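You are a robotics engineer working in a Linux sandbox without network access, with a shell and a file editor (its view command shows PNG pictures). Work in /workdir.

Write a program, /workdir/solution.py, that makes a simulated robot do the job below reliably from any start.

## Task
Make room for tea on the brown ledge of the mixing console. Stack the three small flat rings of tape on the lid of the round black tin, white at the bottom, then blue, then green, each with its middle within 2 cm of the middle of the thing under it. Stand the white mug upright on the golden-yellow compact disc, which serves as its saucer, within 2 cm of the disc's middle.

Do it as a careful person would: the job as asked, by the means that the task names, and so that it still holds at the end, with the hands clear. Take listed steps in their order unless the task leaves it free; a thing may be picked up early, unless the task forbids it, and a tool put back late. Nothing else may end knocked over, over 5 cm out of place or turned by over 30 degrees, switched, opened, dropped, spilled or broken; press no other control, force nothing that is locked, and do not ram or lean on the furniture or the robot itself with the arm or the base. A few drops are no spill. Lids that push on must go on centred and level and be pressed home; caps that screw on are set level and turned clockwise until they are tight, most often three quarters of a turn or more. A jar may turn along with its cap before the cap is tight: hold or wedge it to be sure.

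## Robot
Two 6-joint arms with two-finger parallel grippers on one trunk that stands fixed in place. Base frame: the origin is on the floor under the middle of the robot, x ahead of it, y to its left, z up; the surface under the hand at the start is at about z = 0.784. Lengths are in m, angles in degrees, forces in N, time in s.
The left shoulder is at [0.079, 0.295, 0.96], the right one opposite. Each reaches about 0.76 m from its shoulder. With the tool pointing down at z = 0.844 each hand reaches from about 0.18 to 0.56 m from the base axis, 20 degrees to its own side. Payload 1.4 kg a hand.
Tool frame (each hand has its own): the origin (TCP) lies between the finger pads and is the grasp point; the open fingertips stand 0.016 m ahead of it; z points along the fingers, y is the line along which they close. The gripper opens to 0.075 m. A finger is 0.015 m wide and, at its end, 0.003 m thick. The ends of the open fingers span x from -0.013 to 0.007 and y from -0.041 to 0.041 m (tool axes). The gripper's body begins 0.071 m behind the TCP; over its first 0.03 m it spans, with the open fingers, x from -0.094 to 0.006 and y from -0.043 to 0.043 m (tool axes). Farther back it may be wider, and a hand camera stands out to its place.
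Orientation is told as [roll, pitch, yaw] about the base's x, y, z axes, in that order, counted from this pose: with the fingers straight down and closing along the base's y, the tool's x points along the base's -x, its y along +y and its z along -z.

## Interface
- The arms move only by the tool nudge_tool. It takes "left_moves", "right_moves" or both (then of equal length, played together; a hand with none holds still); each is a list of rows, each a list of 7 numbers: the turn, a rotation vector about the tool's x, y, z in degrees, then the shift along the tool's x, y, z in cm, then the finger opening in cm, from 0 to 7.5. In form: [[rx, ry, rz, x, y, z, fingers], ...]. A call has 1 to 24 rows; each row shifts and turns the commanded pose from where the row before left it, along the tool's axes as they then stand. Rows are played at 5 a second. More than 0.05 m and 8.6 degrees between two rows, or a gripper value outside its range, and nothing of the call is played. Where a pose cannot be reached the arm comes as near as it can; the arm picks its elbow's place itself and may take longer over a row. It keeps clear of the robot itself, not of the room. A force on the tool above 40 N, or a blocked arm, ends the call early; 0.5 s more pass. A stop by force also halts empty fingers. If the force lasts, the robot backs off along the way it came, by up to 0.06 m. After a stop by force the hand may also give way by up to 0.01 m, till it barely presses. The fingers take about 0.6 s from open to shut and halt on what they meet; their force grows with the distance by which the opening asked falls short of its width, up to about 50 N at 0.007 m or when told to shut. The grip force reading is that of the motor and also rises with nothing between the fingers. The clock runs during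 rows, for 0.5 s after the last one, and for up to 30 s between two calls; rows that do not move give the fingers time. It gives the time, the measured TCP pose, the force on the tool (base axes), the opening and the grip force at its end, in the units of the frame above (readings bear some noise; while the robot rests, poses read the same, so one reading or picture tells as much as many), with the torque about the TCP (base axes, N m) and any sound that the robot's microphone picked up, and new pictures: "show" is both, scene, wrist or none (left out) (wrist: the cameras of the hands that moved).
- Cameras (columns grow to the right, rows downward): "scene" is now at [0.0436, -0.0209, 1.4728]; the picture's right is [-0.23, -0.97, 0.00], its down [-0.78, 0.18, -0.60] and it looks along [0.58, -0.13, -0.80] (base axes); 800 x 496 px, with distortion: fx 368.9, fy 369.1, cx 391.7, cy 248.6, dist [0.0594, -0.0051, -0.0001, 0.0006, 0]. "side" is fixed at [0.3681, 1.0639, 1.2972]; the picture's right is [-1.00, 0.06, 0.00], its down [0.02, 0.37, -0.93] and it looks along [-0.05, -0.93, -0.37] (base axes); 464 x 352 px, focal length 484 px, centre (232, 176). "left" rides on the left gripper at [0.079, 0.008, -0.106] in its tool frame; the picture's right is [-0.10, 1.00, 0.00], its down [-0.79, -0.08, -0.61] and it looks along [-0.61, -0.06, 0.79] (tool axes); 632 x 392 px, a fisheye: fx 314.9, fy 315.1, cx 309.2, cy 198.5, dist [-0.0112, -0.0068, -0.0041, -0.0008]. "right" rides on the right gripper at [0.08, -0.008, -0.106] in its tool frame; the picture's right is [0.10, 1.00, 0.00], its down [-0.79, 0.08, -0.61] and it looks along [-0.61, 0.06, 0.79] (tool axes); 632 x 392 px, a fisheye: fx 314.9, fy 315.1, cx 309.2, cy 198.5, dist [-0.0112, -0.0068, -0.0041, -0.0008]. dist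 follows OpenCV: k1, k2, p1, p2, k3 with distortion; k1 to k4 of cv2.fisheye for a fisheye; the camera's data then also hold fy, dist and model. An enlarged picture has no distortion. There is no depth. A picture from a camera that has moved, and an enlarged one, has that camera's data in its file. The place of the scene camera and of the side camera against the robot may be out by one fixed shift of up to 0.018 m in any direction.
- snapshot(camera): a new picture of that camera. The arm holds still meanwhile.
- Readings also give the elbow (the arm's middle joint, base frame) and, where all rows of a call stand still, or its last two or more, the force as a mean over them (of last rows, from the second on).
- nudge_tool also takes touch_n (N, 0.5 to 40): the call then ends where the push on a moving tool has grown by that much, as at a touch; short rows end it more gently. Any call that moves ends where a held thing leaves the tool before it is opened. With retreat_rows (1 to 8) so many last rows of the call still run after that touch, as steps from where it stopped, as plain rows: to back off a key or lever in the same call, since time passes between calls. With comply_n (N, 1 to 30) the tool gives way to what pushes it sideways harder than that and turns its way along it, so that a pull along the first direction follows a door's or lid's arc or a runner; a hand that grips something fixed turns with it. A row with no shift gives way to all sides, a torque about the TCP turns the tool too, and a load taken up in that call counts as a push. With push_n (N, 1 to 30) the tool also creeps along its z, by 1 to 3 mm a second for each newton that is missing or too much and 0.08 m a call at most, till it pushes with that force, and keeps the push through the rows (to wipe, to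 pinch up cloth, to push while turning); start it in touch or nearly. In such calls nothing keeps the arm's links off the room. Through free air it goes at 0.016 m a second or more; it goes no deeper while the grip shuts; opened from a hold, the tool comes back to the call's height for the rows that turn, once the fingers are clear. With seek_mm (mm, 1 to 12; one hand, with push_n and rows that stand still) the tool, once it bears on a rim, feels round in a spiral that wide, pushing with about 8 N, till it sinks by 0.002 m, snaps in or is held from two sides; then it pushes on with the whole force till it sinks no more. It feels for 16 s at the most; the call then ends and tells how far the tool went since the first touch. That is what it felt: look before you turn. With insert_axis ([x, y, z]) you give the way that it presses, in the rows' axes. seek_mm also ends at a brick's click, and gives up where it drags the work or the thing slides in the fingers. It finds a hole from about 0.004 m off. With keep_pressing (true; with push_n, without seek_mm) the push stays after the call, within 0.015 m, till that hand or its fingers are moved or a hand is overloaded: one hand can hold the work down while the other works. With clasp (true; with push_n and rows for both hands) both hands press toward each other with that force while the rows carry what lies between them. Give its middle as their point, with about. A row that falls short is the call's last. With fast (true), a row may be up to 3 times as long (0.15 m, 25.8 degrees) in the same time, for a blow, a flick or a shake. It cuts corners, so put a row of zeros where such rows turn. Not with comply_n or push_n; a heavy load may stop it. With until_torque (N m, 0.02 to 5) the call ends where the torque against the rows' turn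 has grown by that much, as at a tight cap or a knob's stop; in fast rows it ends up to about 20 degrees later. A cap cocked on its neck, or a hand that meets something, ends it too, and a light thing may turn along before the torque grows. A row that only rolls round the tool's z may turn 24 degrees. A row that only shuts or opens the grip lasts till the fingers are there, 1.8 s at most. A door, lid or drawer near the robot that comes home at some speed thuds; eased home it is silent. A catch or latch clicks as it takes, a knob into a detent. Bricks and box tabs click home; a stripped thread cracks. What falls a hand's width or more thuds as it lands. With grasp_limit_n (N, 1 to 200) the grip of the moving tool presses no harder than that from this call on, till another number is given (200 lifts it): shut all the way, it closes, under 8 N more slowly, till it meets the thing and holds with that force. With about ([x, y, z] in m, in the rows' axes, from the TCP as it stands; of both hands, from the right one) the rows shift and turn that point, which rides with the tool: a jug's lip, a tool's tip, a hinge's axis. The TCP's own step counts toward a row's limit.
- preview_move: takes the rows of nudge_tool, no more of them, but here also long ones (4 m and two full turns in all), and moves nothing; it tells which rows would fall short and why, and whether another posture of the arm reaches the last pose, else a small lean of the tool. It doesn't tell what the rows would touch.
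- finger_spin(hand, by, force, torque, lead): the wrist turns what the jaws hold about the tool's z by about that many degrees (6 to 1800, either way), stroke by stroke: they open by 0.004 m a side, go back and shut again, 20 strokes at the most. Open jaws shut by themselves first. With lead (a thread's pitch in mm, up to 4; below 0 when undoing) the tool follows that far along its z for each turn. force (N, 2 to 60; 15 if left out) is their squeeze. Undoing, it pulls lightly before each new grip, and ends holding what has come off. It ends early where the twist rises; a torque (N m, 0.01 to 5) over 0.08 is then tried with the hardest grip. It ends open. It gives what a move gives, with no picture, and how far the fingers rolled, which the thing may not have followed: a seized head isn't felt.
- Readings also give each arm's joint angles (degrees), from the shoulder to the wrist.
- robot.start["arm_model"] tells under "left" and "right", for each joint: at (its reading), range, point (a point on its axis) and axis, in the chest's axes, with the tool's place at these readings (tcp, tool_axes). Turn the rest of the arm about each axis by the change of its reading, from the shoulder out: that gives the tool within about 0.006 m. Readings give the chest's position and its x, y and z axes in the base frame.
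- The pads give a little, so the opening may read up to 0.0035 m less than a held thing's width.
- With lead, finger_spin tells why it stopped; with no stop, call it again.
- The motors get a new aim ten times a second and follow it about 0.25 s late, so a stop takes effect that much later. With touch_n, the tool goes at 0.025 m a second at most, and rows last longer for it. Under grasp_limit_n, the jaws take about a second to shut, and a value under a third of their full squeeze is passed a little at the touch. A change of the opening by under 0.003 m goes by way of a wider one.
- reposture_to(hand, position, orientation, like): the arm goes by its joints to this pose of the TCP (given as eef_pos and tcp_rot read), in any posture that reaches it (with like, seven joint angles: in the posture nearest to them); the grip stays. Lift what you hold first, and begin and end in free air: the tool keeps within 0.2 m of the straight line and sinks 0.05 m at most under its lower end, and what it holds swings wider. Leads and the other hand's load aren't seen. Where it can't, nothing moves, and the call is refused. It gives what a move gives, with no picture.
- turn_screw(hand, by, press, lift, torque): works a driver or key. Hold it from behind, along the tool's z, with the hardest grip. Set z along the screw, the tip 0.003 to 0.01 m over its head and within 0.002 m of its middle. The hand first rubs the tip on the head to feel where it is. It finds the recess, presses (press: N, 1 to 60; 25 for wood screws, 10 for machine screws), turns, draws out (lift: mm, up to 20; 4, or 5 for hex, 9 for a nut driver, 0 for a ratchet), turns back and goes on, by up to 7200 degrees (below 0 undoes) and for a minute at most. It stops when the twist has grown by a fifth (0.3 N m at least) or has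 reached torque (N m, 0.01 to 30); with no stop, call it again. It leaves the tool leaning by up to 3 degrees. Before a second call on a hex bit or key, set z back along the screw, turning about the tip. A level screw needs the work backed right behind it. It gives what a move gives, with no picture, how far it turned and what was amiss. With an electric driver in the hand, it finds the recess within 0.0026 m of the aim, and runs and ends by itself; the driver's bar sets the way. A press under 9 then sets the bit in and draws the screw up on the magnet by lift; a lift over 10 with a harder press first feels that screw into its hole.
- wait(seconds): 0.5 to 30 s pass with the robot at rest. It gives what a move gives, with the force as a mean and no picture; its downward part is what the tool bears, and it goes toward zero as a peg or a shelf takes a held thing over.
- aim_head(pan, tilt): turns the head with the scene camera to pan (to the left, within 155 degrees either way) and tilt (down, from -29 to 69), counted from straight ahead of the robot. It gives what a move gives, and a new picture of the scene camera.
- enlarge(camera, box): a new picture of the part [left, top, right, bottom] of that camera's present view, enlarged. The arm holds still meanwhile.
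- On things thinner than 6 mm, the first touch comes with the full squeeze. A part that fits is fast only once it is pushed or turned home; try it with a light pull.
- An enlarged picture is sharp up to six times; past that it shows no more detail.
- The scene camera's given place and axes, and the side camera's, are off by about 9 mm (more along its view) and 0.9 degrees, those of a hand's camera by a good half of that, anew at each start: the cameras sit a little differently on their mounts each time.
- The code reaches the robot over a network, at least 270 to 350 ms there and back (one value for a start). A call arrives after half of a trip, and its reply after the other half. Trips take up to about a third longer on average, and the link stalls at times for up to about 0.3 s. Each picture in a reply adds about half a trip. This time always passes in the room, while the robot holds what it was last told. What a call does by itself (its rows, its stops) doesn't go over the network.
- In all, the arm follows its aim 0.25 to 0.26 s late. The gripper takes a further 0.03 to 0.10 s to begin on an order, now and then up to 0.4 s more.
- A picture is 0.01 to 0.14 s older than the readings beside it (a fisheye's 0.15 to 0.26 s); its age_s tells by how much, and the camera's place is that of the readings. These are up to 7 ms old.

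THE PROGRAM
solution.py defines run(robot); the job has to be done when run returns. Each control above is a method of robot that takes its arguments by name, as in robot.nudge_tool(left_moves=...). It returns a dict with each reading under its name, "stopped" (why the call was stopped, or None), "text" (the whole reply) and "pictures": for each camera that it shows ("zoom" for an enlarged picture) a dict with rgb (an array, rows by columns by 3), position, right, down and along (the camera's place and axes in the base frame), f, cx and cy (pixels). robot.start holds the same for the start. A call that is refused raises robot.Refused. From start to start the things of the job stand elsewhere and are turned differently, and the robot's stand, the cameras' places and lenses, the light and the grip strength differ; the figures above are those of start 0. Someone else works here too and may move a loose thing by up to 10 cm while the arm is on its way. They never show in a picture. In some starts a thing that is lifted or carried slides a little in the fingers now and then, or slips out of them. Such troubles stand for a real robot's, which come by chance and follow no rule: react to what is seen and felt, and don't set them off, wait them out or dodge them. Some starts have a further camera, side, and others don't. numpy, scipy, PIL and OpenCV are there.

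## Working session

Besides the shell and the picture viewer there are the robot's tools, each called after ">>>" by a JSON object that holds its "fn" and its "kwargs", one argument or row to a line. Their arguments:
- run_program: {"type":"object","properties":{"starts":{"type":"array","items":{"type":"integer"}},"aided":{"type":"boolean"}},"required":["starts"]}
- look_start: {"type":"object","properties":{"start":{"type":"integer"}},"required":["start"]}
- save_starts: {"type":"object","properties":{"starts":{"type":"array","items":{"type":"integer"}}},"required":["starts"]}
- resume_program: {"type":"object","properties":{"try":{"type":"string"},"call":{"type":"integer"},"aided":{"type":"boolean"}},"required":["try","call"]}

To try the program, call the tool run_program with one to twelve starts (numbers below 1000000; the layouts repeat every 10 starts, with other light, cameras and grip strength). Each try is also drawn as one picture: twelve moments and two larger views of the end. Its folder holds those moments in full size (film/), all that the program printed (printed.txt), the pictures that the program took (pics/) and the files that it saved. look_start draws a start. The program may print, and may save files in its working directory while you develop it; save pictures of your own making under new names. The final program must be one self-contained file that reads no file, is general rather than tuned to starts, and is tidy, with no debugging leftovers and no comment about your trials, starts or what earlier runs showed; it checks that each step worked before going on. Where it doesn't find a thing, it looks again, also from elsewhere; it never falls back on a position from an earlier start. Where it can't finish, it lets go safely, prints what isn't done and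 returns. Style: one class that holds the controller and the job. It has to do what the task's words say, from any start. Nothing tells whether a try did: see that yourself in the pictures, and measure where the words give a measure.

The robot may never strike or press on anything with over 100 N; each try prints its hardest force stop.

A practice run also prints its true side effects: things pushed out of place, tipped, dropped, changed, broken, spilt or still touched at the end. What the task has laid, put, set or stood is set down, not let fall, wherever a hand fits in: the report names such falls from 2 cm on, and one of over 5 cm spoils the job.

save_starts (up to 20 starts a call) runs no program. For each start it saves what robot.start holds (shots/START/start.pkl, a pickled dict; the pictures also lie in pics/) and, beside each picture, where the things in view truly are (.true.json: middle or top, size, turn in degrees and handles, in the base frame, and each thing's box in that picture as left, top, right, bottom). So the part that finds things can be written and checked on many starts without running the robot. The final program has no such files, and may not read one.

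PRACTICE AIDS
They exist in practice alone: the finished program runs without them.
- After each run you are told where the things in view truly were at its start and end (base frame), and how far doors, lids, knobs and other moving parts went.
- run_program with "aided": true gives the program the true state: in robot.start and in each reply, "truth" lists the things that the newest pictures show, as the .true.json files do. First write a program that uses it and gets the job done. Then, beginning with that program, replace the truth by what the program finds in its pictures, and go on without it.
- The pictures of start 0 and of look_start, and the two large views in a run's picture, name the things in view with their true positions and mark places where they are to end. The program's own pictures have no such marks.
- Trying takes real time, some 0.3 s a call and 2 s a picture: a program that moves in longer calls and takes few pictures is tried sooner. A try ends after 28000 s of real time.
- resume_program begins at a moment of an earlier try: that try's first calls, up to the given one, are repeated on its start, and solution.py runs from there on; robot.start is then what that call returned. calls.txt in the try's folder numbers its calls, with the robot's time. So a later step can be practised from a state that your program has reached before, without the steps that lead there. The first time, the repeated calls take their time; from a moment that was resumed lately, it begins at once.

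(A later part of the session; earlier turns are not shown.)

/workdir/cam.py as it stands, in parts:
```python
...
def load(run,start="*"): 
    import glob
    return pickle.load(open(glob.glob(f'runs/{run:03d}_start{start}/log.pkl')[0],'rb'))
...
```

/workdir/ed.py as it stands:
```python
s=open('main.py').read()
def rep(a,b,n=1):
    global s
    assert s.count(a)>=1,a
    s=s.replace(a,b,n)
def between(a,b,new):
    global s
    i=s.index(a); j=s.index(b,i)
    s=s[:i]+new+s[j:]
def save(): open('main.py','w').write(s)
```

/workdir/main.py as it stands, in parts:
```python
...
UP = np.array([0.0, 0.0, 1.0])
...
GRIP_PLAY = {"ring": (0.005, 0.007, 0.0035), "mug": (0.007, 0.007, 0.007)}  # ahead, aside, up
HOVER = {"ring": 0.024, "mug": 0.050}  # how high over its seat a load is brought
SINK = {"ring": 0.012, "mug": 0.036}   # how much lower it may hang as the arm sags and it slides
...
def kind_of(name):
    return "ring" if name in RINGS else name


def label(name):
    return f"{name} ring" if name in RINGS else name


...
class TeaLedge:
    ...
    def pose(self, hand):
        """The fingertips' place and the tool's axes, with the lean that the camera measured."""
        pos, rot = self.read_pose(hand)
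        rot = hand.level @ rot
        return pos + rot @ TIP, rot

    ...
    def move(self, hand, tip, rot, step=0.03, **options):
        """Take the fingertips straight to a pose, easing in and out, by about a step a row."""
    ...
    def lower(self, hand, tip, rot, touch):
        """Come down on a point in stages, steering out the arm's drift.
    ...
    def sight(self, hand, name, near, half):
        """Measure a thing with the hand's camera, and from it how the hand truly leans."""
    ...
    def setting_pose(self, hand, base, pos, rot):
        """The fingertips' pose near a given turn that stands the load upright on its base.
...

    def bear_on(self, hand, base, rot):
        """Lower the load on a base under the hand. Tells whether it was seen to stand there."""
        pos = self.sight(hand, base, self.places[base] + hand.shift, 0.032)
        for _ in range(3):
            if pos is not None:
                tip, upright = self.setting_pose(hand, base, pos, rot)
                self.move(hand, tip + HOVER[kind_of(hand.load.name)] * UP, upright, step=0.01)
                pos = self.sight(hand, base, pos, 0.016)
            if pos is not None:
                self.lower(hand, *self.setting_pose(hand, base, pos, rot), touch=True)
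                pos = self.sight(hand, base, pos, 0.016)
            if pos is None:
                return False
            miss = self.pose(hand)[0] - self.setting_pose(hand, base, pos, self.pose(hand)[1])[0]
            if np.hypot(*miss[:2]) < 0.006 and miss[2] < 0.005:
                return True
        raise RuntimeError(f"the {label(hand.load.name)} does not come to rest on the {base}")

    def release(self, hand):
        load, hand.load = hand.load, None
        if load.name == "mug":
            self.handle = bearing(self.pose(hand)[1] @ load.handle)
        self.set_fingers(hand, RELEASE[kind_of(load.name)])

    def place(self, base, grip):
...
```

>>> {"fn": "run_program", "kwargs": {
  "starts": [6787,7131]
}}

```text
start 6787: the program ran to its end; ended at 256 s after 133 calls; force stops 0; side effects: none; picture: runs/022_start6787/film.png
truly, at the start (base frame, m): splicing tape middle [0.445, 0.202, 0.789], turned -149.0 degrees; drum damper tin middle [0.505, -0.018, 0.802], turned -144.0 degrees; splicing tape middle [0.421, 0.108, 0.789], turned 63.0 degrees; splicing tape middle [0.368, 0.002, 0.789], turned -27.0 degrees; mug middle [0.394, -0.126, 0.833], turned -90.0 degrees; blank disc middle [0.44, -0.249, 0.787], turned -90.0 degrees; number pad key middle [0.386, 0.462, 0.791], slid to -0.0 (shut 0.0, open 0.002); number pad key middle [0.386, 0.48, 0.791], slid to -0.0 (shut 0.0, open 0.002); number pad key middle [0.386, 0.499, 0.791], slid to -0.0 (shut 0.0, open 0.002); number pad key middle [0.386, 0.518, 0.791], slid to -0.0 (shut 0.0, open 0.002); number pad key middle [0.405, 0.462, 0.791], slid to -0.0 (shut 0.0, open 0.002); number pad key middle [0.405, 0.48, 0.791], slid to -0.0 (shut 0.0, open 0.002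); number pad key middle [0.405, 0.499, 0.791], slid to -0.0 (shut 0.0, open 0.002); east key middle [0.386, 0.544, 0.791], slid to -0.0 (shut 0.0, open 0.002); number pad key middle [0.405, 0.518, 0.791], slid to -0.0 (shut 0.0, open 0.002); number pad key middle [0.424, 0.462, 0.791], slid to -0.0 (shut 0.0, open 0.002)
truly, at the end (base frame, m): splicing tape middle [0.504, -0.02, 0.821], turned -169.0 degrees; drum damper tin middle [0.505, -0.019, 0.802], turned -144.0 degrees; splicing tape middle [0.505, -0.019, 0.828], turned 56.0 degrees; splicing tape middle [0.505, -0.019, 0.835], turned -10.0 degrees; mug middle [0.428, -0.256, 0.835], turned -117.0 degrees; blank disc middle [0.436, -0.25, 0.787], turned -91.0 degrees; number pad key middle [0.386, 0.462, 0.791], slid to -0.0 (shut 0.0, open 0.002); number pad key middle [0.386, 0.48, 0.791], slid to -0.0 (shut 0.0, open 0.002); number pad key middle [0.386, 0.499, 0.791], slid to -0.0 (shut 0.0, open 0.002); number pad key middle [0.405, 0.462, 0.791], slid to -0.0 (shut 0.0, open 0.002); number pad key middle [0.386, 0.518, 0.791], slid to -0.0 (shut 0.0, open 0.002); number pad key middle [0.405, 0.48, 0.791], slid to -0.0 (shut 0.0, open 0.002); shift button middle [0.36, 0.284, 0.789], slid to -0.0 (shut 0.0, open 0.002); number pad key middle [0.405, 0.499, 0.791], slid to -0.0 (shut 0.0, open 0.002); east key middle [0.386, 0.544, 0.791], slid to -0.0 (shut 0.0, open 0.002); number pad key middle [0.405, 0.518, 0.791], slid to -0.0 (shut 0.0, open 0.002)
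truly, parts that move: number pad key slides from 0 (shut) to 2 (open) mm: -0 at the start, -0 to -0 on the way, -0 at the end; east key slides from 0 (shut) to 2 (open) mm: -0 at the start, -0 to -0 on the way, -0 at the end; shift button slides from 0 (shut) to 2 (open) mm: -0 at the start, -0 to -0 on the way, -0 at the end; volume controller cut button slides from 0 (shut) to 2 (open) mm: -0 at the start, -0 to -0 on the way, -0 at the end; talkback button slides from 0 (shut) to 2 (open) mm: -0 at the start, -0 to -0 on the way, -0 at the end; mono button slides from 0 (shut) to 2 (open) mm: -0 at the start, -0 to -0 on the way, -0 at the end; volume controller trim knob turns from 0 (shut) to 270 (open) degrees: 162 at the start, 162 to 162 on the way, 162 at the end; dim button slides from 0 (shut) to 2 (open) mm: -0 at the start, -0 to -0 on the way, -0 at the end
Done: the rings are stacked on the tin and the mug stands on the disc.

start 7131: the program ran to its end; ended at 378 s after 191 calls; force stops 0; side effects: none; picture: runs/022_start7131/film.png
truly, at the start (base frame, m): splicing tape middle [0.395, 0.127, 0.789], turned 119.0 degrees; drum damper tin middle [0.424, -0.079, 0.801], turned 90.0 degrees; splicing tape middle [0.349, 0.031, 0.789], turned 19.0 degrees; splicing tape middle [0.317, -0.094, 0.789], turned 11.0 degrees; mug middle [0.433, -0.198, 0.833], turned -90.0 degrees; blank disc middle [0.39, -0.309, 0.787], turned -90.0 degrees; number pad key middle [0.336, 0.412, 0.791], slid to -0.0 (shut 0.0, open 0.002); number pad key middle [0.336, 0.43, 0.791], slid to -0.0 (shut 0.0, open 0.002); number pad key middle [0.336, 0.449, 0.791], slid to -0.0 (shut 0.0, open 0.002); number pad key middle [0.355, 0.412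, 0.791], slid to -0.0 (shut 0.0, open 0.002); number pad key middle [0.355, 0.43, 0.791], slid to -0.0 (shut 0.0, open 0.002); number pad key middle [0.336, 0.468, 0.791], slid to -0.0 (shut 0.0, open 0.002); number pad key middle [0.355, 0.449, 0.791], slid to -0.0 (shut 0.0, open 0.002); number pad key middle [0.374, 0.412, 0.791], slid to -0.0 (shut 0.0, open 0.002); number pad key middle [0.374, 0.43, 0.791], slid to -0.0 (shut 0.0, open 0.002); number pad key middle [0.355, 0.468, 0.791], slid to -0.0 (shut 0.0, open 0.002)
truly, at the end (base frame, m): splicing tape middle [0.422, -0.082, 0.819], turned 82.0 degrees; drum damper tin middle [0.42, -0.081, 0.801], turned 91.0 degrees; splicing tape middle [0.42, -0.081, 0.826], turned 5.0 degrees; splicing tape middle [0.421, -0.079, 0.833], turned -27.0 degrees; mug middle [0.386, -0.32, 0.835], turned -106.0 degrees; blank disc middle [0.386, -0.309, 0.787], turned -90.0 degrees; number pad key middle [0.336, 0.43, 0.791], slid to -0.0 (shut 0.0, open 0.002); number pad key middle [0.336, 0.412, 0.791], slid to -0.0 (shut 0.0, open 0.002); number pad key middle [0.336, 0.449, 0.791], slid to -0.0 (shut 0.0, open 0.002); number pad key middle [0.336, 0.468, 0.791], slid to -0.0 (shut 0.0, open 0.002); number pad key middle [0.355, 0.43, 0.791], slid to -0.0 (shut 0.0, open 0.002); east key middle [0.336, 0.494, 0.791], slid to -0.0 (shut 0.0, open 0.002); number pad key middle [0.355, 0.412, 0.791], slid to -0.0 (shut 0.0, open 0.002); number pad key middle [0.355, 0.449, 0.791], slid to -0.0 (shut 0.0, open 0.002); number pad key middle [0.355, 0.468, 0.791], slid to -0.0 (shut 0.0, open 0.002); south key middle [0.336, 0.513, 0.791], slid to -0.0 (shut 0.0, open 0.002)
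truly, parts that move: number pad key slides from 0 (shut) to 2 (open) mm: -0 at the start, -0 to -0 on the way, -0 at the end; east key slides from 0 (shut) to 2 (open) mm: -0 at the start, -0 to -0 on the way, -0 at the end; south key slides from 0 (shut) to 2 (open) mm: -0 at the start, -0 to -0 on the way, -0 at the end; shift button slides from 0 (shut) to 2 (open) mm: -0 at the start, -0 to -0 on the way, -0 at the end; volume controller cut button slides from 0 (shut) to 2 (open) mm: -0 at the start, -0 to -0 on the way, -0 at the end; talkback button slides from 0 (shut) to 2 (open) mm: -0 at the start, -0 to -0 on the way, -0 at the end; mono button slides from 0 (shut) to 2 (open) mm: -0 at the start, -0 to -0 on the way, -0 at the end; volume controller trim knob turns from 0 (shut) to 270 (open) degrees: 162 at the start, 162 to 162 on the way, 162 at the end
Trouble: things round the white ring may have been moved.
Trouble: things round the blue ring may have been moved.
Trouble: the mug does not come to rest on the disc.
Done: the rings are stacked on the tin and the mug stands on the disc.
```

```bash
cd /workdir && cp main_v8.py solution.py && awk '/sight_load/{ if(!s && $0 ~ /-9[0-9]|-7[0-9]|-6[0-9]/) s=1 } {a[NR]=$0} /plan mug/{if(!p)p=NR} END{for(i=p;i<=NR;i++)print a[i]}' runs/022_start7131/trace.txt | cut -c1-150 | sed -n 1,75p
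```

```text
#104 t221 plan mug cost 0.2 right tilt 25 yaw 19 side 1 (0.6s)
#107 t230 find_mount [-7.1 -0.1 -3.3] [ 0.1 -0.1 -0.1] (0.5s)
#107 t230 sight mug moved [  1.3   9.9 -12.2] rel(f,l,z) [  79.4   10.2 -149.1] level [ 1.5 -2.5] q 0.40 seen 1.00 (0.9s)
#108 t230 as_surveyed True (0.2s)
#108 t230 plan mug cost 0.2 right tilt 25 yaw 19 side 1 (0.8s)
#110 t235 sight mug moved [ 8.4  3.8 -6.6] rel(f,l,z) [  15.7  -35.  -121.7] level [2.6 0.2] q 0.77 seen 0.98 (0.2s)
#  lower to [ 420.1 -148.2  851.6]
#113 t242 lower err [-0.1 -0.1 -0.7] tip [ 420.  -148.3  850.9] F [0.1, 1.0, 2.0] op 0.0440 0N (0.0s)
#114 t242 sight mug moved [ 2.1 -0.8 -0.6] rel(f,l,z) [  4.2 -38.4 -68.9] level [2.8 0.2] q 0.70 seen 0.89 (0.1s)
#115 t244 set_fingers tip [ 420.2 -148.   849.9] F [0.3, 0.0, 2.2] op 0.0060 57N (0.0s)
#   move aim [ 420.2 -148.   899.9] off [ -9.   -4.3 -16.5]
#116 t247 rise tip [ 411.1 -152.4  883.4] F [0.2, 0.3, -4.8] op 0.0060 57N (0.0s)
#117 t247 sight_load      load (f,l,z) [ -1.6 -37.7 -67.5] lean(f,l) 2.1 1.1 q 0.67 seen 0.79 (0.4s)
#117 t247 route [[387.0, -267.0, 901.0]] (0.3s)
#   move aim [ 411.1 -152.4  901.2] off [ -5.   -1.7 -11.1]
#118 t249 rise tip [ 406.2 -154.1  890.2] F [4.6, 1.9, -2.0] op 0.0060 57N (0.0s)
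#   move aim [ 387.3 -266.7  901.2] off [-7.1  2.6 -8.4]
#120 t252 sight_load      load (f,l,z) [ -1.3 -36.5 -68.8] lean(f,l) 1.8 -0.1 q 0.69 seen 0.78 (0.4s)
#120 t252 sight disc moved [-2.  -1.6  0.6] rel(f,l,z) [   2.4  -49.1 -110.2] level [ 1.7 -0.4] q 0.66 seen 0.37 (0.6s)
#   move aim [ 385.6 -268.   902.3] off [-10.4   1.1 -10.3]
#122 t255 sight_load      load (f,l,z) [ -1.6 -35.6 -69. ] lean(f,l) 2.4 -0.4 q 0.68 seen 0.79 (0.4s)
#122 t255 sight disc moved [ 0.7 -0.3  0.3] rel(f,l,z) [   8.9  -47.9 -109.1] level [ 1.2 -0.9] q 0.65 seen 0.48 (0.5s)
#  lower to [ 386.1 -268.9  852.6]
#   move aim [ 386.1 -268.9  882.6] off [-7.9  1.6 -2. ]
#   move aim [ 394.  -270.4  870.6] off [-8.1  2.1 -2. ]
#   move aim [ 394.2 -270.9  861.6] off [-7.7  1.3 -2.4]
#   move aim [ 393.8 -270.1  850. ] off [-1.9  1.2  3.5]
#   move aim [ 393.8 -270.1  853.5] off [-1.9  1.   0. ]
#127 t264 lower err [ 5.9 -0.3  0.9] tip [ 392.  -269.1  853.5] F [0.9, -0.1, 0.4] op 0.0060 57N (0.0s)
#128 t264 sight_load      load (f,l,z) [ -0.2 -36.1 -68.3] lean(f,l) 1.3 -0.4 q 0.66 seen 0.78 (0.4s)
#128 t264 sight disc moved [-0.3  1.4 -0.5] rel(f,l,z) [ -7.1 -41.6 -71. ] level [ 1.4 -1.5] q 0.66 seen 0.47 (0.6s)
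#   move aim [ 385.6 -267.1  901.6] off [-10.3  -0.6 -12.4]
#130 t268 sight_load      load (f,l,z) [ -1.6 -35.9 -69. ] lean(f,l) 2.3 -0.4 q 0.67 seen 0.78 (0.4s)
#130 t268 sight disc moved [0.5 0.8 0.1] rel(f,l,z) [   9.6  -45.1 -106.5] level [ 1.4 -1.8] q 0.63 seen 0.50 (0.6s)
#  lower to [ 386.4 -266.3  852.3]
#   move aim [ 386.4 -266.3  882.3] off [-7.8 -1.  -2.9]
#   move aim [ 394.1 -265.4  871.2] off [-9.3 -0.9 -4.5]
#   move aim [ 395.6 -265.4  863.8] off [-7.   0.5 -1.2]
#   move aim [ 393.4 -266.8  860.6] off [-7.7  0.3 -2.9]
#   move aim [ 394.1 -266.7  850.2] off [-2.   1.4  3.4]
#   move aim [ 394.1 -266.7  853.7] off [-1.9  0.9  0.2]
#136 t278 lower err [5.8 0.6 1.5] tip [ 392.2 -265.8  853.9] F [-2.2, 0.1, -0.5] op 0.0060 57N (0.0s)
#137 t278 sight_load      load (f,l,z) [ -0.3 -35.6 -68.1] lean(f,l) 2.1 -1.0 q 0.73 seen 0.78 (0.3s)
#137 t278 sight disc moved [ 0.4 -0.7 -0.3] rel(f,l,z) [ -7.  -44.9 -71.6] level [ 1.5 -2.2] q 0.61 seen 0.37 (0.5s)
#   move aim [ 385.7 -266.9  900.7] off [-11.1   0.6 -12.8]
#139 t282 sight_load      load (f,l,z) [ -0.4 -36.5 -68.6] lean(f,l) 1.2 -0.3 q 0.68 seen 0.79 (0.3s)
#139 t282 sight disc moved [-0.8  0.6  0.3] rel(f,l,z) [   9.6  -46.6 -105.4] level [ 1.7 -2.5] q 0.66 seen 0.50 (0.5s)
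#  lower to [ 385.9 -266.1  852. ]
#   move aim [ 385.9 -266.1  882. ] off [-8.9  0.2 -3.8]
#   move aim [ 393.9 -266.3  871.8] off [-9.3  0.9 -4.7]
#   move aim [ 395.2 -267.   863.8] off [-6.6  2.1 -1.8]
#   move aim [ 392.5 -268.2  860.8] off [-7.7  2.6 -3.8]
#   move aim [ 393.6 -268.7  850.8] off [-2.9  2.6  3.5]
#   move aim [ 393.6 -268.7  854.3] off [-2.8  2.7  0.1]
#145 t292 lower err [5.  0.  2.3] tip [ 390.9 -266.   854.4] F [-1.3, 0.9, 0.2] op 0.0060 57N (0.0s)
#146 t292 sight_load      load (f,l,z) [ -0.1 -35.5 -68.2] lean(f,l) 2.1 -1.0 q 0.74 seen 0.78 (0.4s)
#146 t292 sight disc moved [-2.4 -1.1  0. ] rel(f,l,z) [ -8.8 -44.8 -71.8] level [ 1.8 -2.3] q 0.65 seen 0.35 (0.6s)
#146 t292 route [[325.0, -146.0, 900.0]] (0.3s)
#   move aim [ 390.8 -266.   899.6] off [ -9.7   0.2 -13.1]
#147 t296 rise tip [ 381.1 -265.9  886.5] F [-0.1, -0.5, -5.8] op 0.0060 57N (0.0s)
#   move aim [ 325.  -146.1  899.6] off [-6.9 -1.9 -6.2]
#  lower to [ 325.  -146.1  849.6]
#   move aim [ 325.  -146.1  879.6] off [-6.7 -1.6 -2.9]
#   move aim [ 331.7 -144.5  868.5] off [-7.6 -0.7 -2.9]
#   move aim [ 332.5 -145.4  859.5] off [-7.3 -0.9 -2.7]
#   move aim [ 332.3 -145.3  847.3] off [-3.4  0.7  5.8]
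#   move aim [ 332.3 -145.3  844.3] off [-2.1  1.   8.1]
#   move aim [ 332.3 -145.3  841.3] off [-0.5  1.1 10.9]
#   move aim [ 332.3 -145.3  852.2] off [-0.5  0.9  0.3]
#155 t311 lower err [6.8 1.8 2.9] tip [ 331.8 -144.4  852.5] F [-1.9, -0.6, 0.2] op 0.0060 57N (0.0s)
#156 t312 set_fingers tip [ 332.  -144.7  852.5] F [-1.8, -0.8, -0.5] op 0.0300 0N (0.0s)
Trouble: the mug does not come to rest on the disc.
#157 t314 rise tip [ 329.7 -144.8  887.7] F [0.1, 0.0, -3.1] op 0.0300 0N (0.0s)
#161 t322 survey {'mug': [345, -162, 786], 'tin': [420, -69, 786], 'green': [422, -67, 830], 'disc': [389, -297, 786]} stack ['white', 'blue', 'green'
#161 t322 plan mug cost 0.1 right tilt 25 yaw 26 side 1 (0.7s)
```

```bash
cd /workdir && cat > e9.py <<'EOF'
from ed import *
rep('''HOVER = {"ring"''','''SET_PLAY = {"ring": 0.006, "mug": 0.008}  # how far beside its seat a load may be let go
HOVER = {"ring"''')
between('    def bear_on(','    def release(','''    def bear_on(self, hand, base, rot):
        """Lower the load on a base under the hand. Tells whether it was seen to stand there.

        The arm springs aside as the weight comes off it, so a further try allows for the last miss.
        """
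        kind, drift = kind_of(hand.load.name), np.zeros(3)
        pos = self.sight(hand, base, self.places[base] + hand.shift, 0.032)
        for _ in range(3):
            if pos is not None:
                tip, upright = self.setting_pose(hand, base, pos, rot)
                self.move(hand, tip + HOVER[kind] * UP, upright, step=0.01)
                pos = self.sight(hand, base, pos, 0.016)
            if pos is not None:
                self.lower(hand, *self.setting_pose(hand, base, pos - drift, rot), touch=True)
                pos = self.sight(hand, base, pos, 0.016)
            if pos is None:
                return False
            miss = self.pose(hand)[0] - self.setting_pose(hand, base, pos, self.pose(hand)[1])[0]
            if np.hypot(*miss[:2]) < SET_PLAY[kind] and miss[2] < 0.005:
                return True
            drift[:2] += np.clip(0.6 * miss[:2], -0.005, 0.005)
        raise RuntimeError(f"the {label(hand.load.name)} does not come to rest on the {base}")

''')
save()
EOF
python e9.py && diff main_v8.py main.py; awk 'length>110' main.py; cp main.py main_v9.py; cp main.py solution.py; python -c "import solution"
```

```text
68a69
> SET_PLAY = {"ring": 0.006, "mug": 0.008}  # how far beside its seat a load may be let go
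986c987,991
<         """Lower the load on a base under the hand. Tells whether it was seen to stand there."""
---
>         """Lower the load on a base under the hand. Tells whether it was seen to stand there.
> 
>         The arm springs aside as the weight comes off it, so a further try allows for the last miss.
>         """
>         kind, drift = kind_of(hand.load.name), np.zeros(3)
991c996
<                 self.move(hand, tip + HOVER[kind_of(hand.load.name)] * UP, upright, step=0.01)
---
>                 self.move(hand, tip + HOVER[kind] * UP, upright, step=0.01)
994c999
<                 self.lower(hand, *self.setting_pose(hand, base, pos, rot), touch=True)
---
>                 self.lower(hand, *self.setting_pose(hand, base, pos - drift, rot), touch=True)
999c1004
<             if np.hypot(*miss[:2]) < 0.006 and miss[2] < 0.005:
---
>             if np.hypot(*miss[:2]) < SET_PLAY[kind] and miss[2] < 0.005:
1000a1006
>             drift[:2] += np.clip(0.6 * miss[:2], -0.005, 0.005)
```

>>> {"fn": "run_program", "kwargs": {
  "starts": [8020,8141,8252,8363,8474,8585,8696,8707,8818,8929,9031,9147]
}}

```text
start 8020: the program ran to its end; ended at 243 s after 124 calls; force stops 0; side effects: none; picture: runs/023_start8020/film.png
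truly, at the start (base frame, m): splicing tape middle [0.471, 0.234, 0.789], turned -42.0 degrees; drum damper tin middle [0.475, 0.13, 0.801], turned -90.0 degrees; splicing tape middle [0.366, 0.209, 0.789], turned 131.0 degrees; splicing tape middle [0.405, 0.031, 0.789], turned -65.0 degrees; mug middle [0.513, -0.012, 0.834], turned -90.0 degrees; blank disc middle [0.407, -0.187, 0.787], turned 31.0 degrees; shift button middle [0.36, 0.334, 0.789], slid to -0.0 (shut 0.0, open 0.002); volume controller cut button middle [0.591, 0.289, 0.828], slid to -0.0 (shut 0.0, open 0.002); trackpad middle [0.432, 0.422, 0.79], turned -91.0 degrees; volume controller trim knob middle [0.631, 0.289, 0.841], turned to 162.0 degrees (shut 0.0, open 270.0); volume controller middle [0.624, 0.289, 0.818], turned -90.0 degrees; number pad key middle [0.386, 0.512, 0.791], slid to -0.0 (shut 0.0, open 0.002); loop button middle [0.569, 0.424, 0.794], slid to -0.0 (shut 0.0, open 0.002); number pad key middle [0.405, 0.512, 0.791], slid to -0.0 (shut 0.0, open 0.002); number pad key middle [0.424, 0.512, 0.791], slid to -0.0 (shut 0.0, open 0.002); equaliser bass a gain knob middle [0.693, 0.182, 0.836], turned to 135.0 degrees (shut 0.0, open 270.0)
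truly, at the end (base frame, m): splicing tape middle [0.477, 0.129, 0.819], turned -58.0 degrees; drum damper tin middle [0.475, 0.129, 0.801], turned -90.0 degrees; splicing tape middle [0.48, 0.127, 0.826], turned 115.0 degrees; splicing tape middle [0.476, 0.13, 0.833], turned -70.0 degrees; mug middle [0.4, -0.197, 0.835], turned -122.0 degrees; blank disc middle [0.407, -0.187, 0.787], turned 31.0 degrees; shift button middle [0.36, 0.334, 0.789], slid to -0.0 (shut 0.0, open 0.002); number pad key middle [0.386, 0.512, 0.791], slid to -0.0 (shut 0.0, open 0.002); number pad key middle [0.386, 0.53, 0.791], slid to -0.0 (shut 0.0, open 0.002); number pad key middle [0.405, 0.512, 0.791], slid to -0.0 (shut 0.0, open 0.002); number pad key middle [0.386, 0.549, 0.791], slid to -0.0 (shut 0.0, open 0.002); number pad key middle [0.405, 0.53, 0.791], slid to -0.0 (shut 0.0, open 0.002); number pad key middle [0.386, 0.568, 0.791], slid to -0.0 (shut 0.0, open 0.002); trackpad middle [0.432, 0.422, 0.79], turned -91.0 degrees; number pad key middle [0.405, 0.549, 0.791], slid to -0.0 (shut 0.0, open 0.002); number pad key middle [0.424, 0.512, 0.791], slid to -0.0 (shut 0.0, open 0.002)
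truly, parts that move: shift button slides from 0 (shut) to 2 (open) mm: -0 at the start, -0 to -0 on the way, -0 at the end; volume controller cut button slides from 0 (shut) to 2 (open) mm: -0 at the start, -0 to -0 on the way, -0 at the end; volume controller trim knob turns from 0 (shut) to 270 (open) degrees: 162 at the start, 162 to 162 on the way, 162 at the end; number pad key slides from 0 (shut) to 2 (open) mm: -0 at the start, -0 to -0 on the way, -0 at the end; loop button slides from 0 (shut) to 2 (open) mm: -0 at the start, -0 to -0 on the way, -0 at the end; equaliser bass a gain knob turns from 0 (shut) to 270 (open) degrees: 135 at the start, 135 to 135 on the way, 135 at the end; talkback button slides from 0 (shut) to 2 (open) mm: -0 at the start, -0 to -0 on the way, -0 at the end; mono button slides from 0 (shut) to 2 (open) mm: -0 at the start, -0 to -0 on the way, -0 at the end
Done: the rings are stacked on the tin and the mug stands on the disc.

start 8141: the program ran to its end; ended at 262 s after 127 calls; force stops 0; side effects: none; picture: runs/023_start8141/film.png
truly, at the start (base frame, m): splicing tape middle [0.395, 0.127, 0.789], turned 119.0 degrees; drum damper tin middle [0.424, -0.079, 0.801], turned 90.0 degrees; splicing tape middle [0.349, 0.031, 0.789], turned 19.0 degrees; splicing tape middle [0.317, -0.094, 0.789], turned 11.0 degrees; mug middle [0.433, -0.198, 0.833], turned -90.0 degrees; blank disc middle [0.39, -0.309, 0.787], turned -90.0 degrees; number pad key middle [0.336, 0.412, 0.791], slid to -0.0 (shut 0.0, open 0.002); number pad key middle [0.336, 0.43, 0.791], slid to -0.0 (shut 0.0, open 0.002); number pad key middle [0.336, 0.449, 0.791], slid to -0.0 (shut 0.0, open 0.002); number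 pad key middle [0.355, 0.412, 0.791], slid to -0.0 (shut 0.0, open 0.002); number pad key middle [0.355, 0.43, 0.791], slid to -0.0 (shut 0.0, open 0.002); number pad key middle [0.336, 0.468, 0.791], slid to -0.0 (shut 0.0, open 0.002); number pad key middle [0.355, 0.449, 0.791], slid to -0.0 (shut 0.0, open 0.002); number pad key middle [0.374, 0.412, 0.791], slid to -0.0 (shut 0.0, open 0.002); number pad key middle [0.374, 0.43, 0.791], slid to -0.0 (shut 0.0, open 0.002); number pad key middle [0.355, 0.468, 0.791], slid to -0.0 (shut 0.0, open 0.002)
truly, at the end (base frame, m): splicing tape middle [0.421, -0.081, 0.819], turned 82.0 degrees; drum damper tin middle [0.421, -0.08, 0.801], turned 91.0 degrees; splicing tape middle [0.422, -0.08, 0.826], turned 6.0 degrees; splicing tape middle [0.422, -0.079, 0.833], turned 64.0 degrees; mug middle [0.39, -0.316, 0.835], turned -93.0 degrees; blank disc middle [0.39, -0.309, 0.787], turned -90.0 degrees; number pad key middle [0.336, 0.43, 0.791], slid to -0.0 (shut 0.0, open 0.002); number pad key middle [0.336, 0.412, 0.791], slid to -0.0 (shut 0.0, open 0.002); number pad key middle [0.336, 0.449, 0.791], slid to -0.0 (shut 0.0, open 0.002); number pad key middle [0.336, 0.468, 0.791], slid to -0.0 (shut 0.0, open 0.002); number pad key middle [0.355, 0.43, 0.791], slid to -0.0 (shut 0.0, open 0.002); number pad key middle [0.355, 0.412, 0.791], slid to -0.0 (shut 0.0, open 0.002); east key middle [0.336, 0.494, 0.791], slid to -0.0 (shut 0.0, open 0.002); number pad key middle [0.355, 0.449, 0.791], slid to -0.0 (shut 0.0, open 0.002); number pad key middle [0.355, 0.468, 0.791], slid to -0.0 (shut 0.0, open 0.002); south key middle [0.336, 0.513, 0.791], slid to -0.0 (shut 0.0, open 0.002)
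truly, parts that move: number pad key slides from 0 (shut) to 2 (open) mm: -0 at the start, -0 to -0 on the way, -0 at the end; east key slides from 0 (shut) to 2 (open) mm: -0 at the start, -0 to -0 on the way, -0 at the end; south key slides from 0 (shut) to 2 (open) mm: -0 at the start, -0 to -0 on the way, -0 at the end; shift button slides from 0 (shut) to 2 (open) mm: -0 at the start, -0 to -0 on the way, -0 at the end; volume controller cut button slides from 0 (shut) to 2 (open) mm: -0 at the start, -0 to -0 on the way, -0 at the end; talkback button slides from 0 (shut) to 2 (open) mm: -0 at the start, -0 to -0 on the way, -0 at the end; mono button slides from 0 (shut) to 2 (open) mm: -0 at the start, -0 to -0 on the way, -0 at the end; volume controller trim knob turns from 0 (shut) to 270 (open) degrees: 162 at the start, 162 to 162 on the way, 162 at the end
Trouble: things round the white ring may have been moved.
Done: the rings are stacked on the tin and the mug stands on the disc.

start 8252: the program ran to its end; ended at 268 s after 132 calls; force stops 0; side effects: none; picture: runs/023_start8252/film.png
truly, at the start (base frame, m): splicing tape middle [0.465, 0.193, 0.789], turned 71.0 degrees; drum damper tin middle [0.475, 0.097, 0.801], turned -90.0 degrees; splicing tape middle [0.373, 0.151, 0.789], turned -72.0 degrees; splicing tape middle [0.39, -0.028, 0.789], turned 147.0 degrees; mug middle [0.515, -0.029, 0.834], turned -90.0 degrees; blank disc middle [0.401, -0.208, 0.787], turned 28.0 degrees; number pad key middle [0.386, 0.48, 0.791], slid to -0.0 (shut 0.0, open 0.002); number pad key middle [0.386, 0.462, 0.791], slid to -0.0 (shut 0.0, open 0.002); number pad key middle [0.386, 0.499, 0.791], slid to -0.0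 (shut 0.0, open 0.002); number pad key middle [0.386, 0.518, 0.791], slid to -0.0 (shut 0.0, open 0.002); east key middle [0.386, 0.544, 0.791], slid to -0.0 (shut 0.0, open 0.002); number pad key middle [0.405, 0.48, 0.791], slid to -0.0 (shut 0.0, open 0.002); number pad key middle [0.405, 0.462, 0.791], slid to -0.0 (shut 0.0, open 0.002); number pad key middle [0.405, 0.499, 0.791], slid to -0.0 (shut 0.0, open 0.002); number pad key middle [0.405, 0.518, 0.791], slid to -0.0 (shut 0.0, open 0.002); south key middle [0.386, 0.563, 0.791], slid to -0.0 (shut 0.0, open 0.002)
truly, at the end (base frame, m): splicing tape middle [0.477, 0.092, 0.819], turned 88.0 degrees; drum damper tin middle [0.474, 0.093, 0.801], turned -91.0 degrees; splicing tape middle [0.475, 0.092, 0.826], turned -83.0 degrees; splicing tape middle [0.473, 0.095, 0.833], turned -175.0 degrees; mug middle [0.4, -0.219, 0.835], turned -107.0 degrees; blank disc middle [0.401, -0.208, 0.787], turned 28.0 degrees; number pad key middle [0.386, 0.462, 0.791], slid to -0.0 (shut 0.0, open 0.002); number pad key middle [0.386, 0.48, 0.791], slid to -0.0 (shut 0.0, open 0.002); number pad key middle [0.386, 0.499, 0.791], slid to -0.0 (shut 0.0, open 0.002); number pad key middle [0.386, 0.518, 0.791], slid to -0.0 (shut 0.0, open 0.002); number pad key middle [0.405, 0.462, 0.791], slid to -0.0 (shut 0.0, open 0.002); number pad key middle [0.405, 0.48, 0.791], slid to -0.0 (shut 0.0, open 0.002); number pad key middle [0.405, 0.499, 0.791], slid to -0.0 (shut 0.0, open 0.002); east key middle [0.386, 0.544, 0.791], slid to -0.0 (shut 0.0, open 0.002); shift button middle [0.36, 0.284, 0.789], slid to -0.0 (shut 0.0, open 0.002); number pad key middle [0.405, 0.518, 0.791], slid to -0.0 (shut 0.0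, open 0.002)
truly, parts that move: number pad key slides from 0 (shut) to 2 (open) mm: -0 at the start, -0 to -0 on the way, -0 at the end; east key slides from 0 (shut) to 2 (open) mm: -0 at the start, -0 to -0 on the way, -0 at the end; south key slides from 0 (shut) to 2 (open) mm: -0 at the start, -0 to -0 on the way, -0 at the end; shift button slides from 0 (shut) to 2 (open) mm: -0 at the start, -0 to -0 on the way, -0 at the end; volume controller cut button slides from 0 (shut) to 2 (open) mm: -0 at the start, -0 to -0 on the way, -0 at the end; talkback button slides from 0 (shut) to 2 (open) mm: -0 at the start, -0 to -0 on the way, -0 at the end; mono button slides from 0 (shut) to 2 (open) mm: -0 at the start, -0 to -0 on the way, -0 at the end; loop button slides from 0 (shut) to 2 (open) mm: -0 at the start, -0 to -0 on the way, -0 at the end
Trouble: things round the mug may have been moved.
Done: the rings are stacked on the tin and the mug stands on the disc.

start 8363: the program ran to its end; ended at 282 s after 134 calls; force stops 0; side effects: none; picture: runs/023_start8363/film.png
truly, at the start (base frame, m): splicing tape middle [0.542, 0.182, 0.789], turned 55.0 degrees; drum damper tin middle [0.547, 0.048, 0.801], turned 86.0 degrees; splicing tape middle [0.447, 0.124, 0.789], turned 5.0 degrees; splicing tape middle [0.42, -0.077, 0.789], turned 115.0 degrees; mug middle [0.562, -0.087, 0.834], turned -90.0 degrees; blank disc middle [0.49, -0.189, 0.787], turned -90.0 degrees; number pad key middle [0.436, 0.512, 0.791], slid to -0.0 (shut 0.0, open 0.002); number pad key middle [0.436, 0.53, 0.791], slid to -0.0 (shut 0.0, open 0.002); shift button middle [0.41, 0.334, 0.789], slid to -0.0 (shut 0.0, open 0.002);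 number pad key middle [0.436, 0.549, 0.791], slid to -0.0 (shut 0.0, open 0.002); number pad key middle [0.455, 0.512, 0.791], slid to -0.0 (shut 0.0, open 0.002); number pad key middle [0.455, 0.53, 0.791], slid to -0.0 (shut 0.0, open 0.002); number pad key middle [0.436, 0.568, 0.791], slid to -0.0 (shut 0.0, open 0.002); number pad key middle [0.455, 0.549, 0.791], slid to -0.0 (shut 0.0, open 0.002); number pad key middle [0.474, 0.512, 0.791], slid to -0.0 (shut 0.0, open 0.002); east key middle [0.436, 0.594, 0.791], slid to -0.0 (shut 0.0, open 0.002)
truly, at the end (base frame, m): splicing tape middle [0.549, 0.047, 0.82], turned 42.0 degrees; drum damper tin middle [0.546, 0.048, 0.801], turned 86.0 degrees; splicing tape middle [0.549, 0.047, 0.827], turned 2.0 degrees; splicing tape middle [0.549, 0.048, 0.834], turned 127.0 degrees; mug middle [0.494, -0.195, 0.835], turned -90.0 degrees; blank disc middle [0.49, -0.189, 0.787], turned -90.0 degrees; shift button middle [0.41, 0.334, 0.789], slid to -0.0 (shut 0.0, open 0.002); number pad key middle [0.436, 0.512, 0.791], slid to -0.0 (shut 0.0, open 0.002); number pad key middle [0.436, 0.53, 0.791], slid to -0.0 (shut 0.0, open 0.002); number pad key middle [0.436, 0.549, 0.791], slid to -0.0 (shut 0.0, open 0.002); number pad key middle [0.455, 0.512, 0.791], slid to -0.0 (shut 0.0, open 0.002); number pad key middle [0.455, 0.53, 0.791], slid to -0.0 (shut 0.0, open 0.002); number pad key middle [0.436, 0.568, 0.791], slid to -0.0 (shut 0.0, open 0.002); trackpad middle [0.482, 0.422, 0.79], turned -91.0 degrees; number pad key middle [0.455, 0.549, 0.791], slid to -0.0 (shut 0.0, open 0.002); number pad key middle [0.474, 0.512, 0.791], slid to -0.0 (shut 0.0, open 0.002)
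truly, parts that move: number pad key slides from 0 (shut) to 2 (open) mm: -0 at the start, -0 to -0 on the way, -0 at the end; shift button slides from 0 (shut) to 2 (open) mm: -0 at the start, -0 to -0 on the way, -0 at the end; east key slides from 0 (shut) to 2 (open) mm: -0 at the start, -0 to -0 on the way, -0 at the end; volume controller cut button slides from 0 (shut) to 2 (open) mm: -0 at the start, -0 to -0 on the way, -0 at the end; talkback button slides from 0 (shut) to 2 (open) mm: -0 at the start, -0 to -0 on the way, -0 at the end; volume controller trim knob turns from 0 (shut) to 270 (open) degrees: 162 at the start, 162 to 162 on the way, 162 at the end; mono button slides from 0 (shut) to 2 (open) mm: -0 at the start, -0 to -0 on the way, -0 at the end; dim button slides from 0 (shut) to 2 (open) mm: -0 at the start, -0 to -0 on the way, -0 at the end
Trouble: the green ring is no longer where it was.
Done: the rings are stacked on the tin and the mug stands on the disc.

start 8474: the program ran to its end; ended at 248 s after 126 calls; force stops 0; side effects: none; picture: runs/023_start8474/film.png
truly, at the start (base frame, m): splicing tape middle [0.424, 0.228, 0.789], turned -179.0 degrees; drum damper tin middle [0.427, 0.03, 0.801], turned 90.0 degrees; splicing tape middle [0.355, 0.141, 0.789], turned 22.0 degrees; splicing tape middle [0.333, 0.023, 0.789], turned -5.0 degrees; mug middle [0.42, -0.118, 0.833], turned -90.0 degrees; blank disc middle [0.379, -0.263, 0.787], turned -168.0 degrees; number pad key middle [0.336, 0.462, 0.791], slid to -0.0 (shut 0.0, open 0.002); number pad key middle [0.336, 0.48, 0.791], slid to -0.0 (shut 0.0, open 0.002); number pad key middle [0.336, 0.499, 0.791], slid to -0.0 (shut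 0.0, open 0.002); number pad key middle [0.336, 0.518, 0.791], slid to -0.0 (shut 0.0, open 0.002); number pad key middle [0.355, 0.462, 0.791], slid to -0.0 (shut 0.0, open 0.002); number pad key middle [0.355, 0.48, 0.791], slid to -0.0 (shut 0.0, open 0.002); number pad key middle [0.355, 0.499, 0.791], slid to -0.0 (shut 0.0, open 0.002); number pad key middle [0.355, 0.518, 0.791], slid to -0.0 (shut 0.0, open 0.002); east key middle [0.336, 0.544, 0.791], slid to -0.0 (shut 0.0, open 0.002); number pad key middle [0.374, 0.462, 0.791], slid to -0.0 (shut 0.0, open 0.002)
truly, at the end (base frame, m): splicing tape middle [0.429, 0.028, 0.819], turned -163.0 degrees; drum damper tin middle [0.427, 0.029, 0.801], turned 90.0 degrees; splicing tape middle [0.431, 0.023, 0.826], turned 14.0 degrees; splicing tape middle [0.431, 0.027, 0.833], turned 7.0 degrees; mug middle [0.378, -0.272, 0.835], turned -118.0 degrees; blank disc middle [0.379, -0.263, 0.787], turned -168.0 degrees; number pad key middle [0.336, 0.462, 0.791], slid to -0.0 (shut 0.0, open 0.002); number pad key middle [0.336, 0.48, 0.791], slid to -0.0 (shut 0.0, open 0.002); number pad key middle [0.336, 0.499, 0.791], slid to -0.0 (shut 0.0, open 0.002); number pad key middle [0.355, 0.462, 0.791], slid to -0.0 (shut 0.0, open 0.002); number pad key middle [0.336, 0.518, 0.791], slid to -0.0 (shut 0.0, open 0.002); number pad key middle [0.355, 0.48, 0.791], slid to -0.0 (shut 0.0, open 0.002); number pad key middle [0.355, 0.499, 0.791], slid to -0.0 (shut 0.0, open 0.002); number pad key middle [0.374, 0.462, 0.791], slid to -0.0 (shut 0.0, open 0.002); number pad key middle [0.355, 0.518, 0.791], slid to -0.0 (shut 0.0, open 0.002); east key middle [0.336, 0.544, 0.791], slid to -0.0 (shut 0.0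, open 0.002)
truly, parts that move: number pad key slides from 0 (shut) to 2 (open) mm: -0 at the start, -0 to -0 on the way, -0 at the end; east key slides from 0 (shut) to 2 (open) mm: -0 at the start, -0 to -0 on the way, -0 at the end; shift button slides from 0 (shut) to 2 (open) mm: -0 at the start, -0 to -0 on the way, -0 at the end; volume controller cut button slides from 0 (shut) to 2 (open) mm: -0 at the start, -0 to -0 on the way, -0 at the end; mono button slides from 0 (shut) to 2 (open) mm: -0 at the start, -0 to -0 on the way, -0 at the end; talkback button slides from 0 (shut) to 2 (open) mm: -0 at the start, -0 to -0 on the way, -0 at the end; loop button slides from 0 (shut) to 2 (open) mm: -0 at the start, -0 to -0 on the way, -0 at the end; dim button slides from 0 (shut) to 2 (open) mm: -0 at the start, -0 to -0 on the way, -0 at the end
Done: the rings are stacked on the tin and the mug stands on the disc.

start 8585: the program ran to its end; ended at 266 s after 133 calls; force stops 0; side effects: none; picture: runs/023_start8585/film.png
truly, at the start (base frame, m): splicing tape middle [0.489, 0.135, 0.789], turned -58.0 degrees; drum damper tin middle [0.428, -0.011, 0.801], turned -85.0 degrees; splicing tape middle [0.371, 0.109, 0.789], turned 82.0 degrees; splicing tape middle [0.398, -0.129, 0.789], turned -70.0 degrees; mug middle [0.521, -0.182, 0.835], turned -90.0 degrees; blank disc middle [0.44, -0.241, 0.787], turned -90.0 degrees; number pad key middle [0.386, 0.462, 0.791], slid to -0.0 (shut 0.0, open 0.002); number pad key middle [0.386, 0.48, 0.791], slid to -0.0 (shut 0.0, open 0.002); number pad key middle [0.386, 0.499, 0.791], slid to -0.0 (shut 0.0, open 0.002); number pad key middle [0.405, 0.462, 0.791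], slid to -0.0 (shut 0.0, open 0.002); number pad key middle [0.405, 0.48, 0.791], slid to -0.0 (shut 0.0, open 0.002); number pad key middle [0.386, 0.518, 0.791], slid to -0.0 (shut 0.0, open 0.002); number pad key middle [0.405, 0.499, 0.791], slid to -0.0 (shut 0.0, open 0.002); number pad key middle [0.424, 0.462, 0.791], slid to -0.0 (shut 0.0, open 0.002); number pad key middle [0.405, 0.518, 0.791], slid to -0.0 (shut 0.0, open 0.002); number pad key middle [0.424, 0.48, 0.791], slid to -0.0 (shut 0.0, open 0.002)
truly, at the end (base frame, m): splicing tape middle [0.428, -0.012, 0.819], turned -77.0 degrees; drum damper tin middle [0.428, -0.011, 0.801], turned -85.0 degrees; splicing tape middle [0.43, -0.012, 0.826], turned 54.0 degrees; splicing tape middle [0.43, -0.012, 0.833], turned -70.0 degrees; mug middle [0.434, -0.249, 0.835], turned -103.0 degrees; blank disc middle [0.44, -0.241, 0.787], turned -90.0 degrees; number pad key middle [0.386, 0.462, 0.791], slid to -0.0 (shut 0.0, open 0.002); number pad key middle [0.386, 0.48, 0.791], slid to -0.0 (shut 0.0, open 0.002); number pad key middle [0.386, 0.499, 0.791], slid to -0.0 (shut 0.0, open 0.002); number pad key middle [0.386, 0.518, 0.791], slid to -0.0 (shut 0.0, open 0.002); number pad key middle [0.405, 0.462, 0.791], slid to -0.0 (shut 0.0, open 0.002); number pad key middle [0.405, 0.48, 0.791], slid to -0.0 (shut 0.0, open 0.002); number pad key middle [0.405, 0.499, 0.791], slid to -0.0 (shut 0.0, open 0.002); east key middle [0.386, 0.544, 0.791], slid to -0.0 (shut 0.0, open 0.002); number pad key middle [0.405, 0.518, 0.791], slid to -0.0 (shut 0.0, open 0.002); shift button middle [0.36, 0.284, 0.789], slid to -0.0 (shut 0.0, open 0.002)
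truly, parts that move: number pad key slides from 0 (shut) to 2 (open) mm: -0 at the start, -0 to -0 on the way, -0 at the end; east key slides from 0 (shut) to 2 (open) mm: -0 at the start, -0 to -0 on the way, -0 at the end; shift button slides from 0 (shut) to 2 (open) mm: -0 at the start, -0 to -0 on the way, -0 at the end; volume controller cut button slides from 0 (shut) to 2 (open) mm: -0 at the start, -0 to -0 on the way, -0 at the end; talkback button slides from 0 (shut) to 2 (open) mm: -0 at the start, -0 to -0 on the way, -0 at the end; volume controller trim knob turns from 0 (shut) to 270 (open) degrees: 162 at the start, 162 to 162 on the way, 162 at the end; mono button slides from 0 (shut) to 2 (open) mm: -0 at the start, -0 to -0 on the way, -0 at the end; dim button slides from 0 (shut) to 2 (open) mm: -0 at the start, -0 to -0 on the way, -0 at the end
Trouble: the green ring is no longer where it was.
Done: the rings are stacked on the tin and the mug stands on the disc.

start 8696: the program ran to its end; ended at 253 s after 124 calls; force stops 0; side effects: none; picture: runs/023_start8696/film.png
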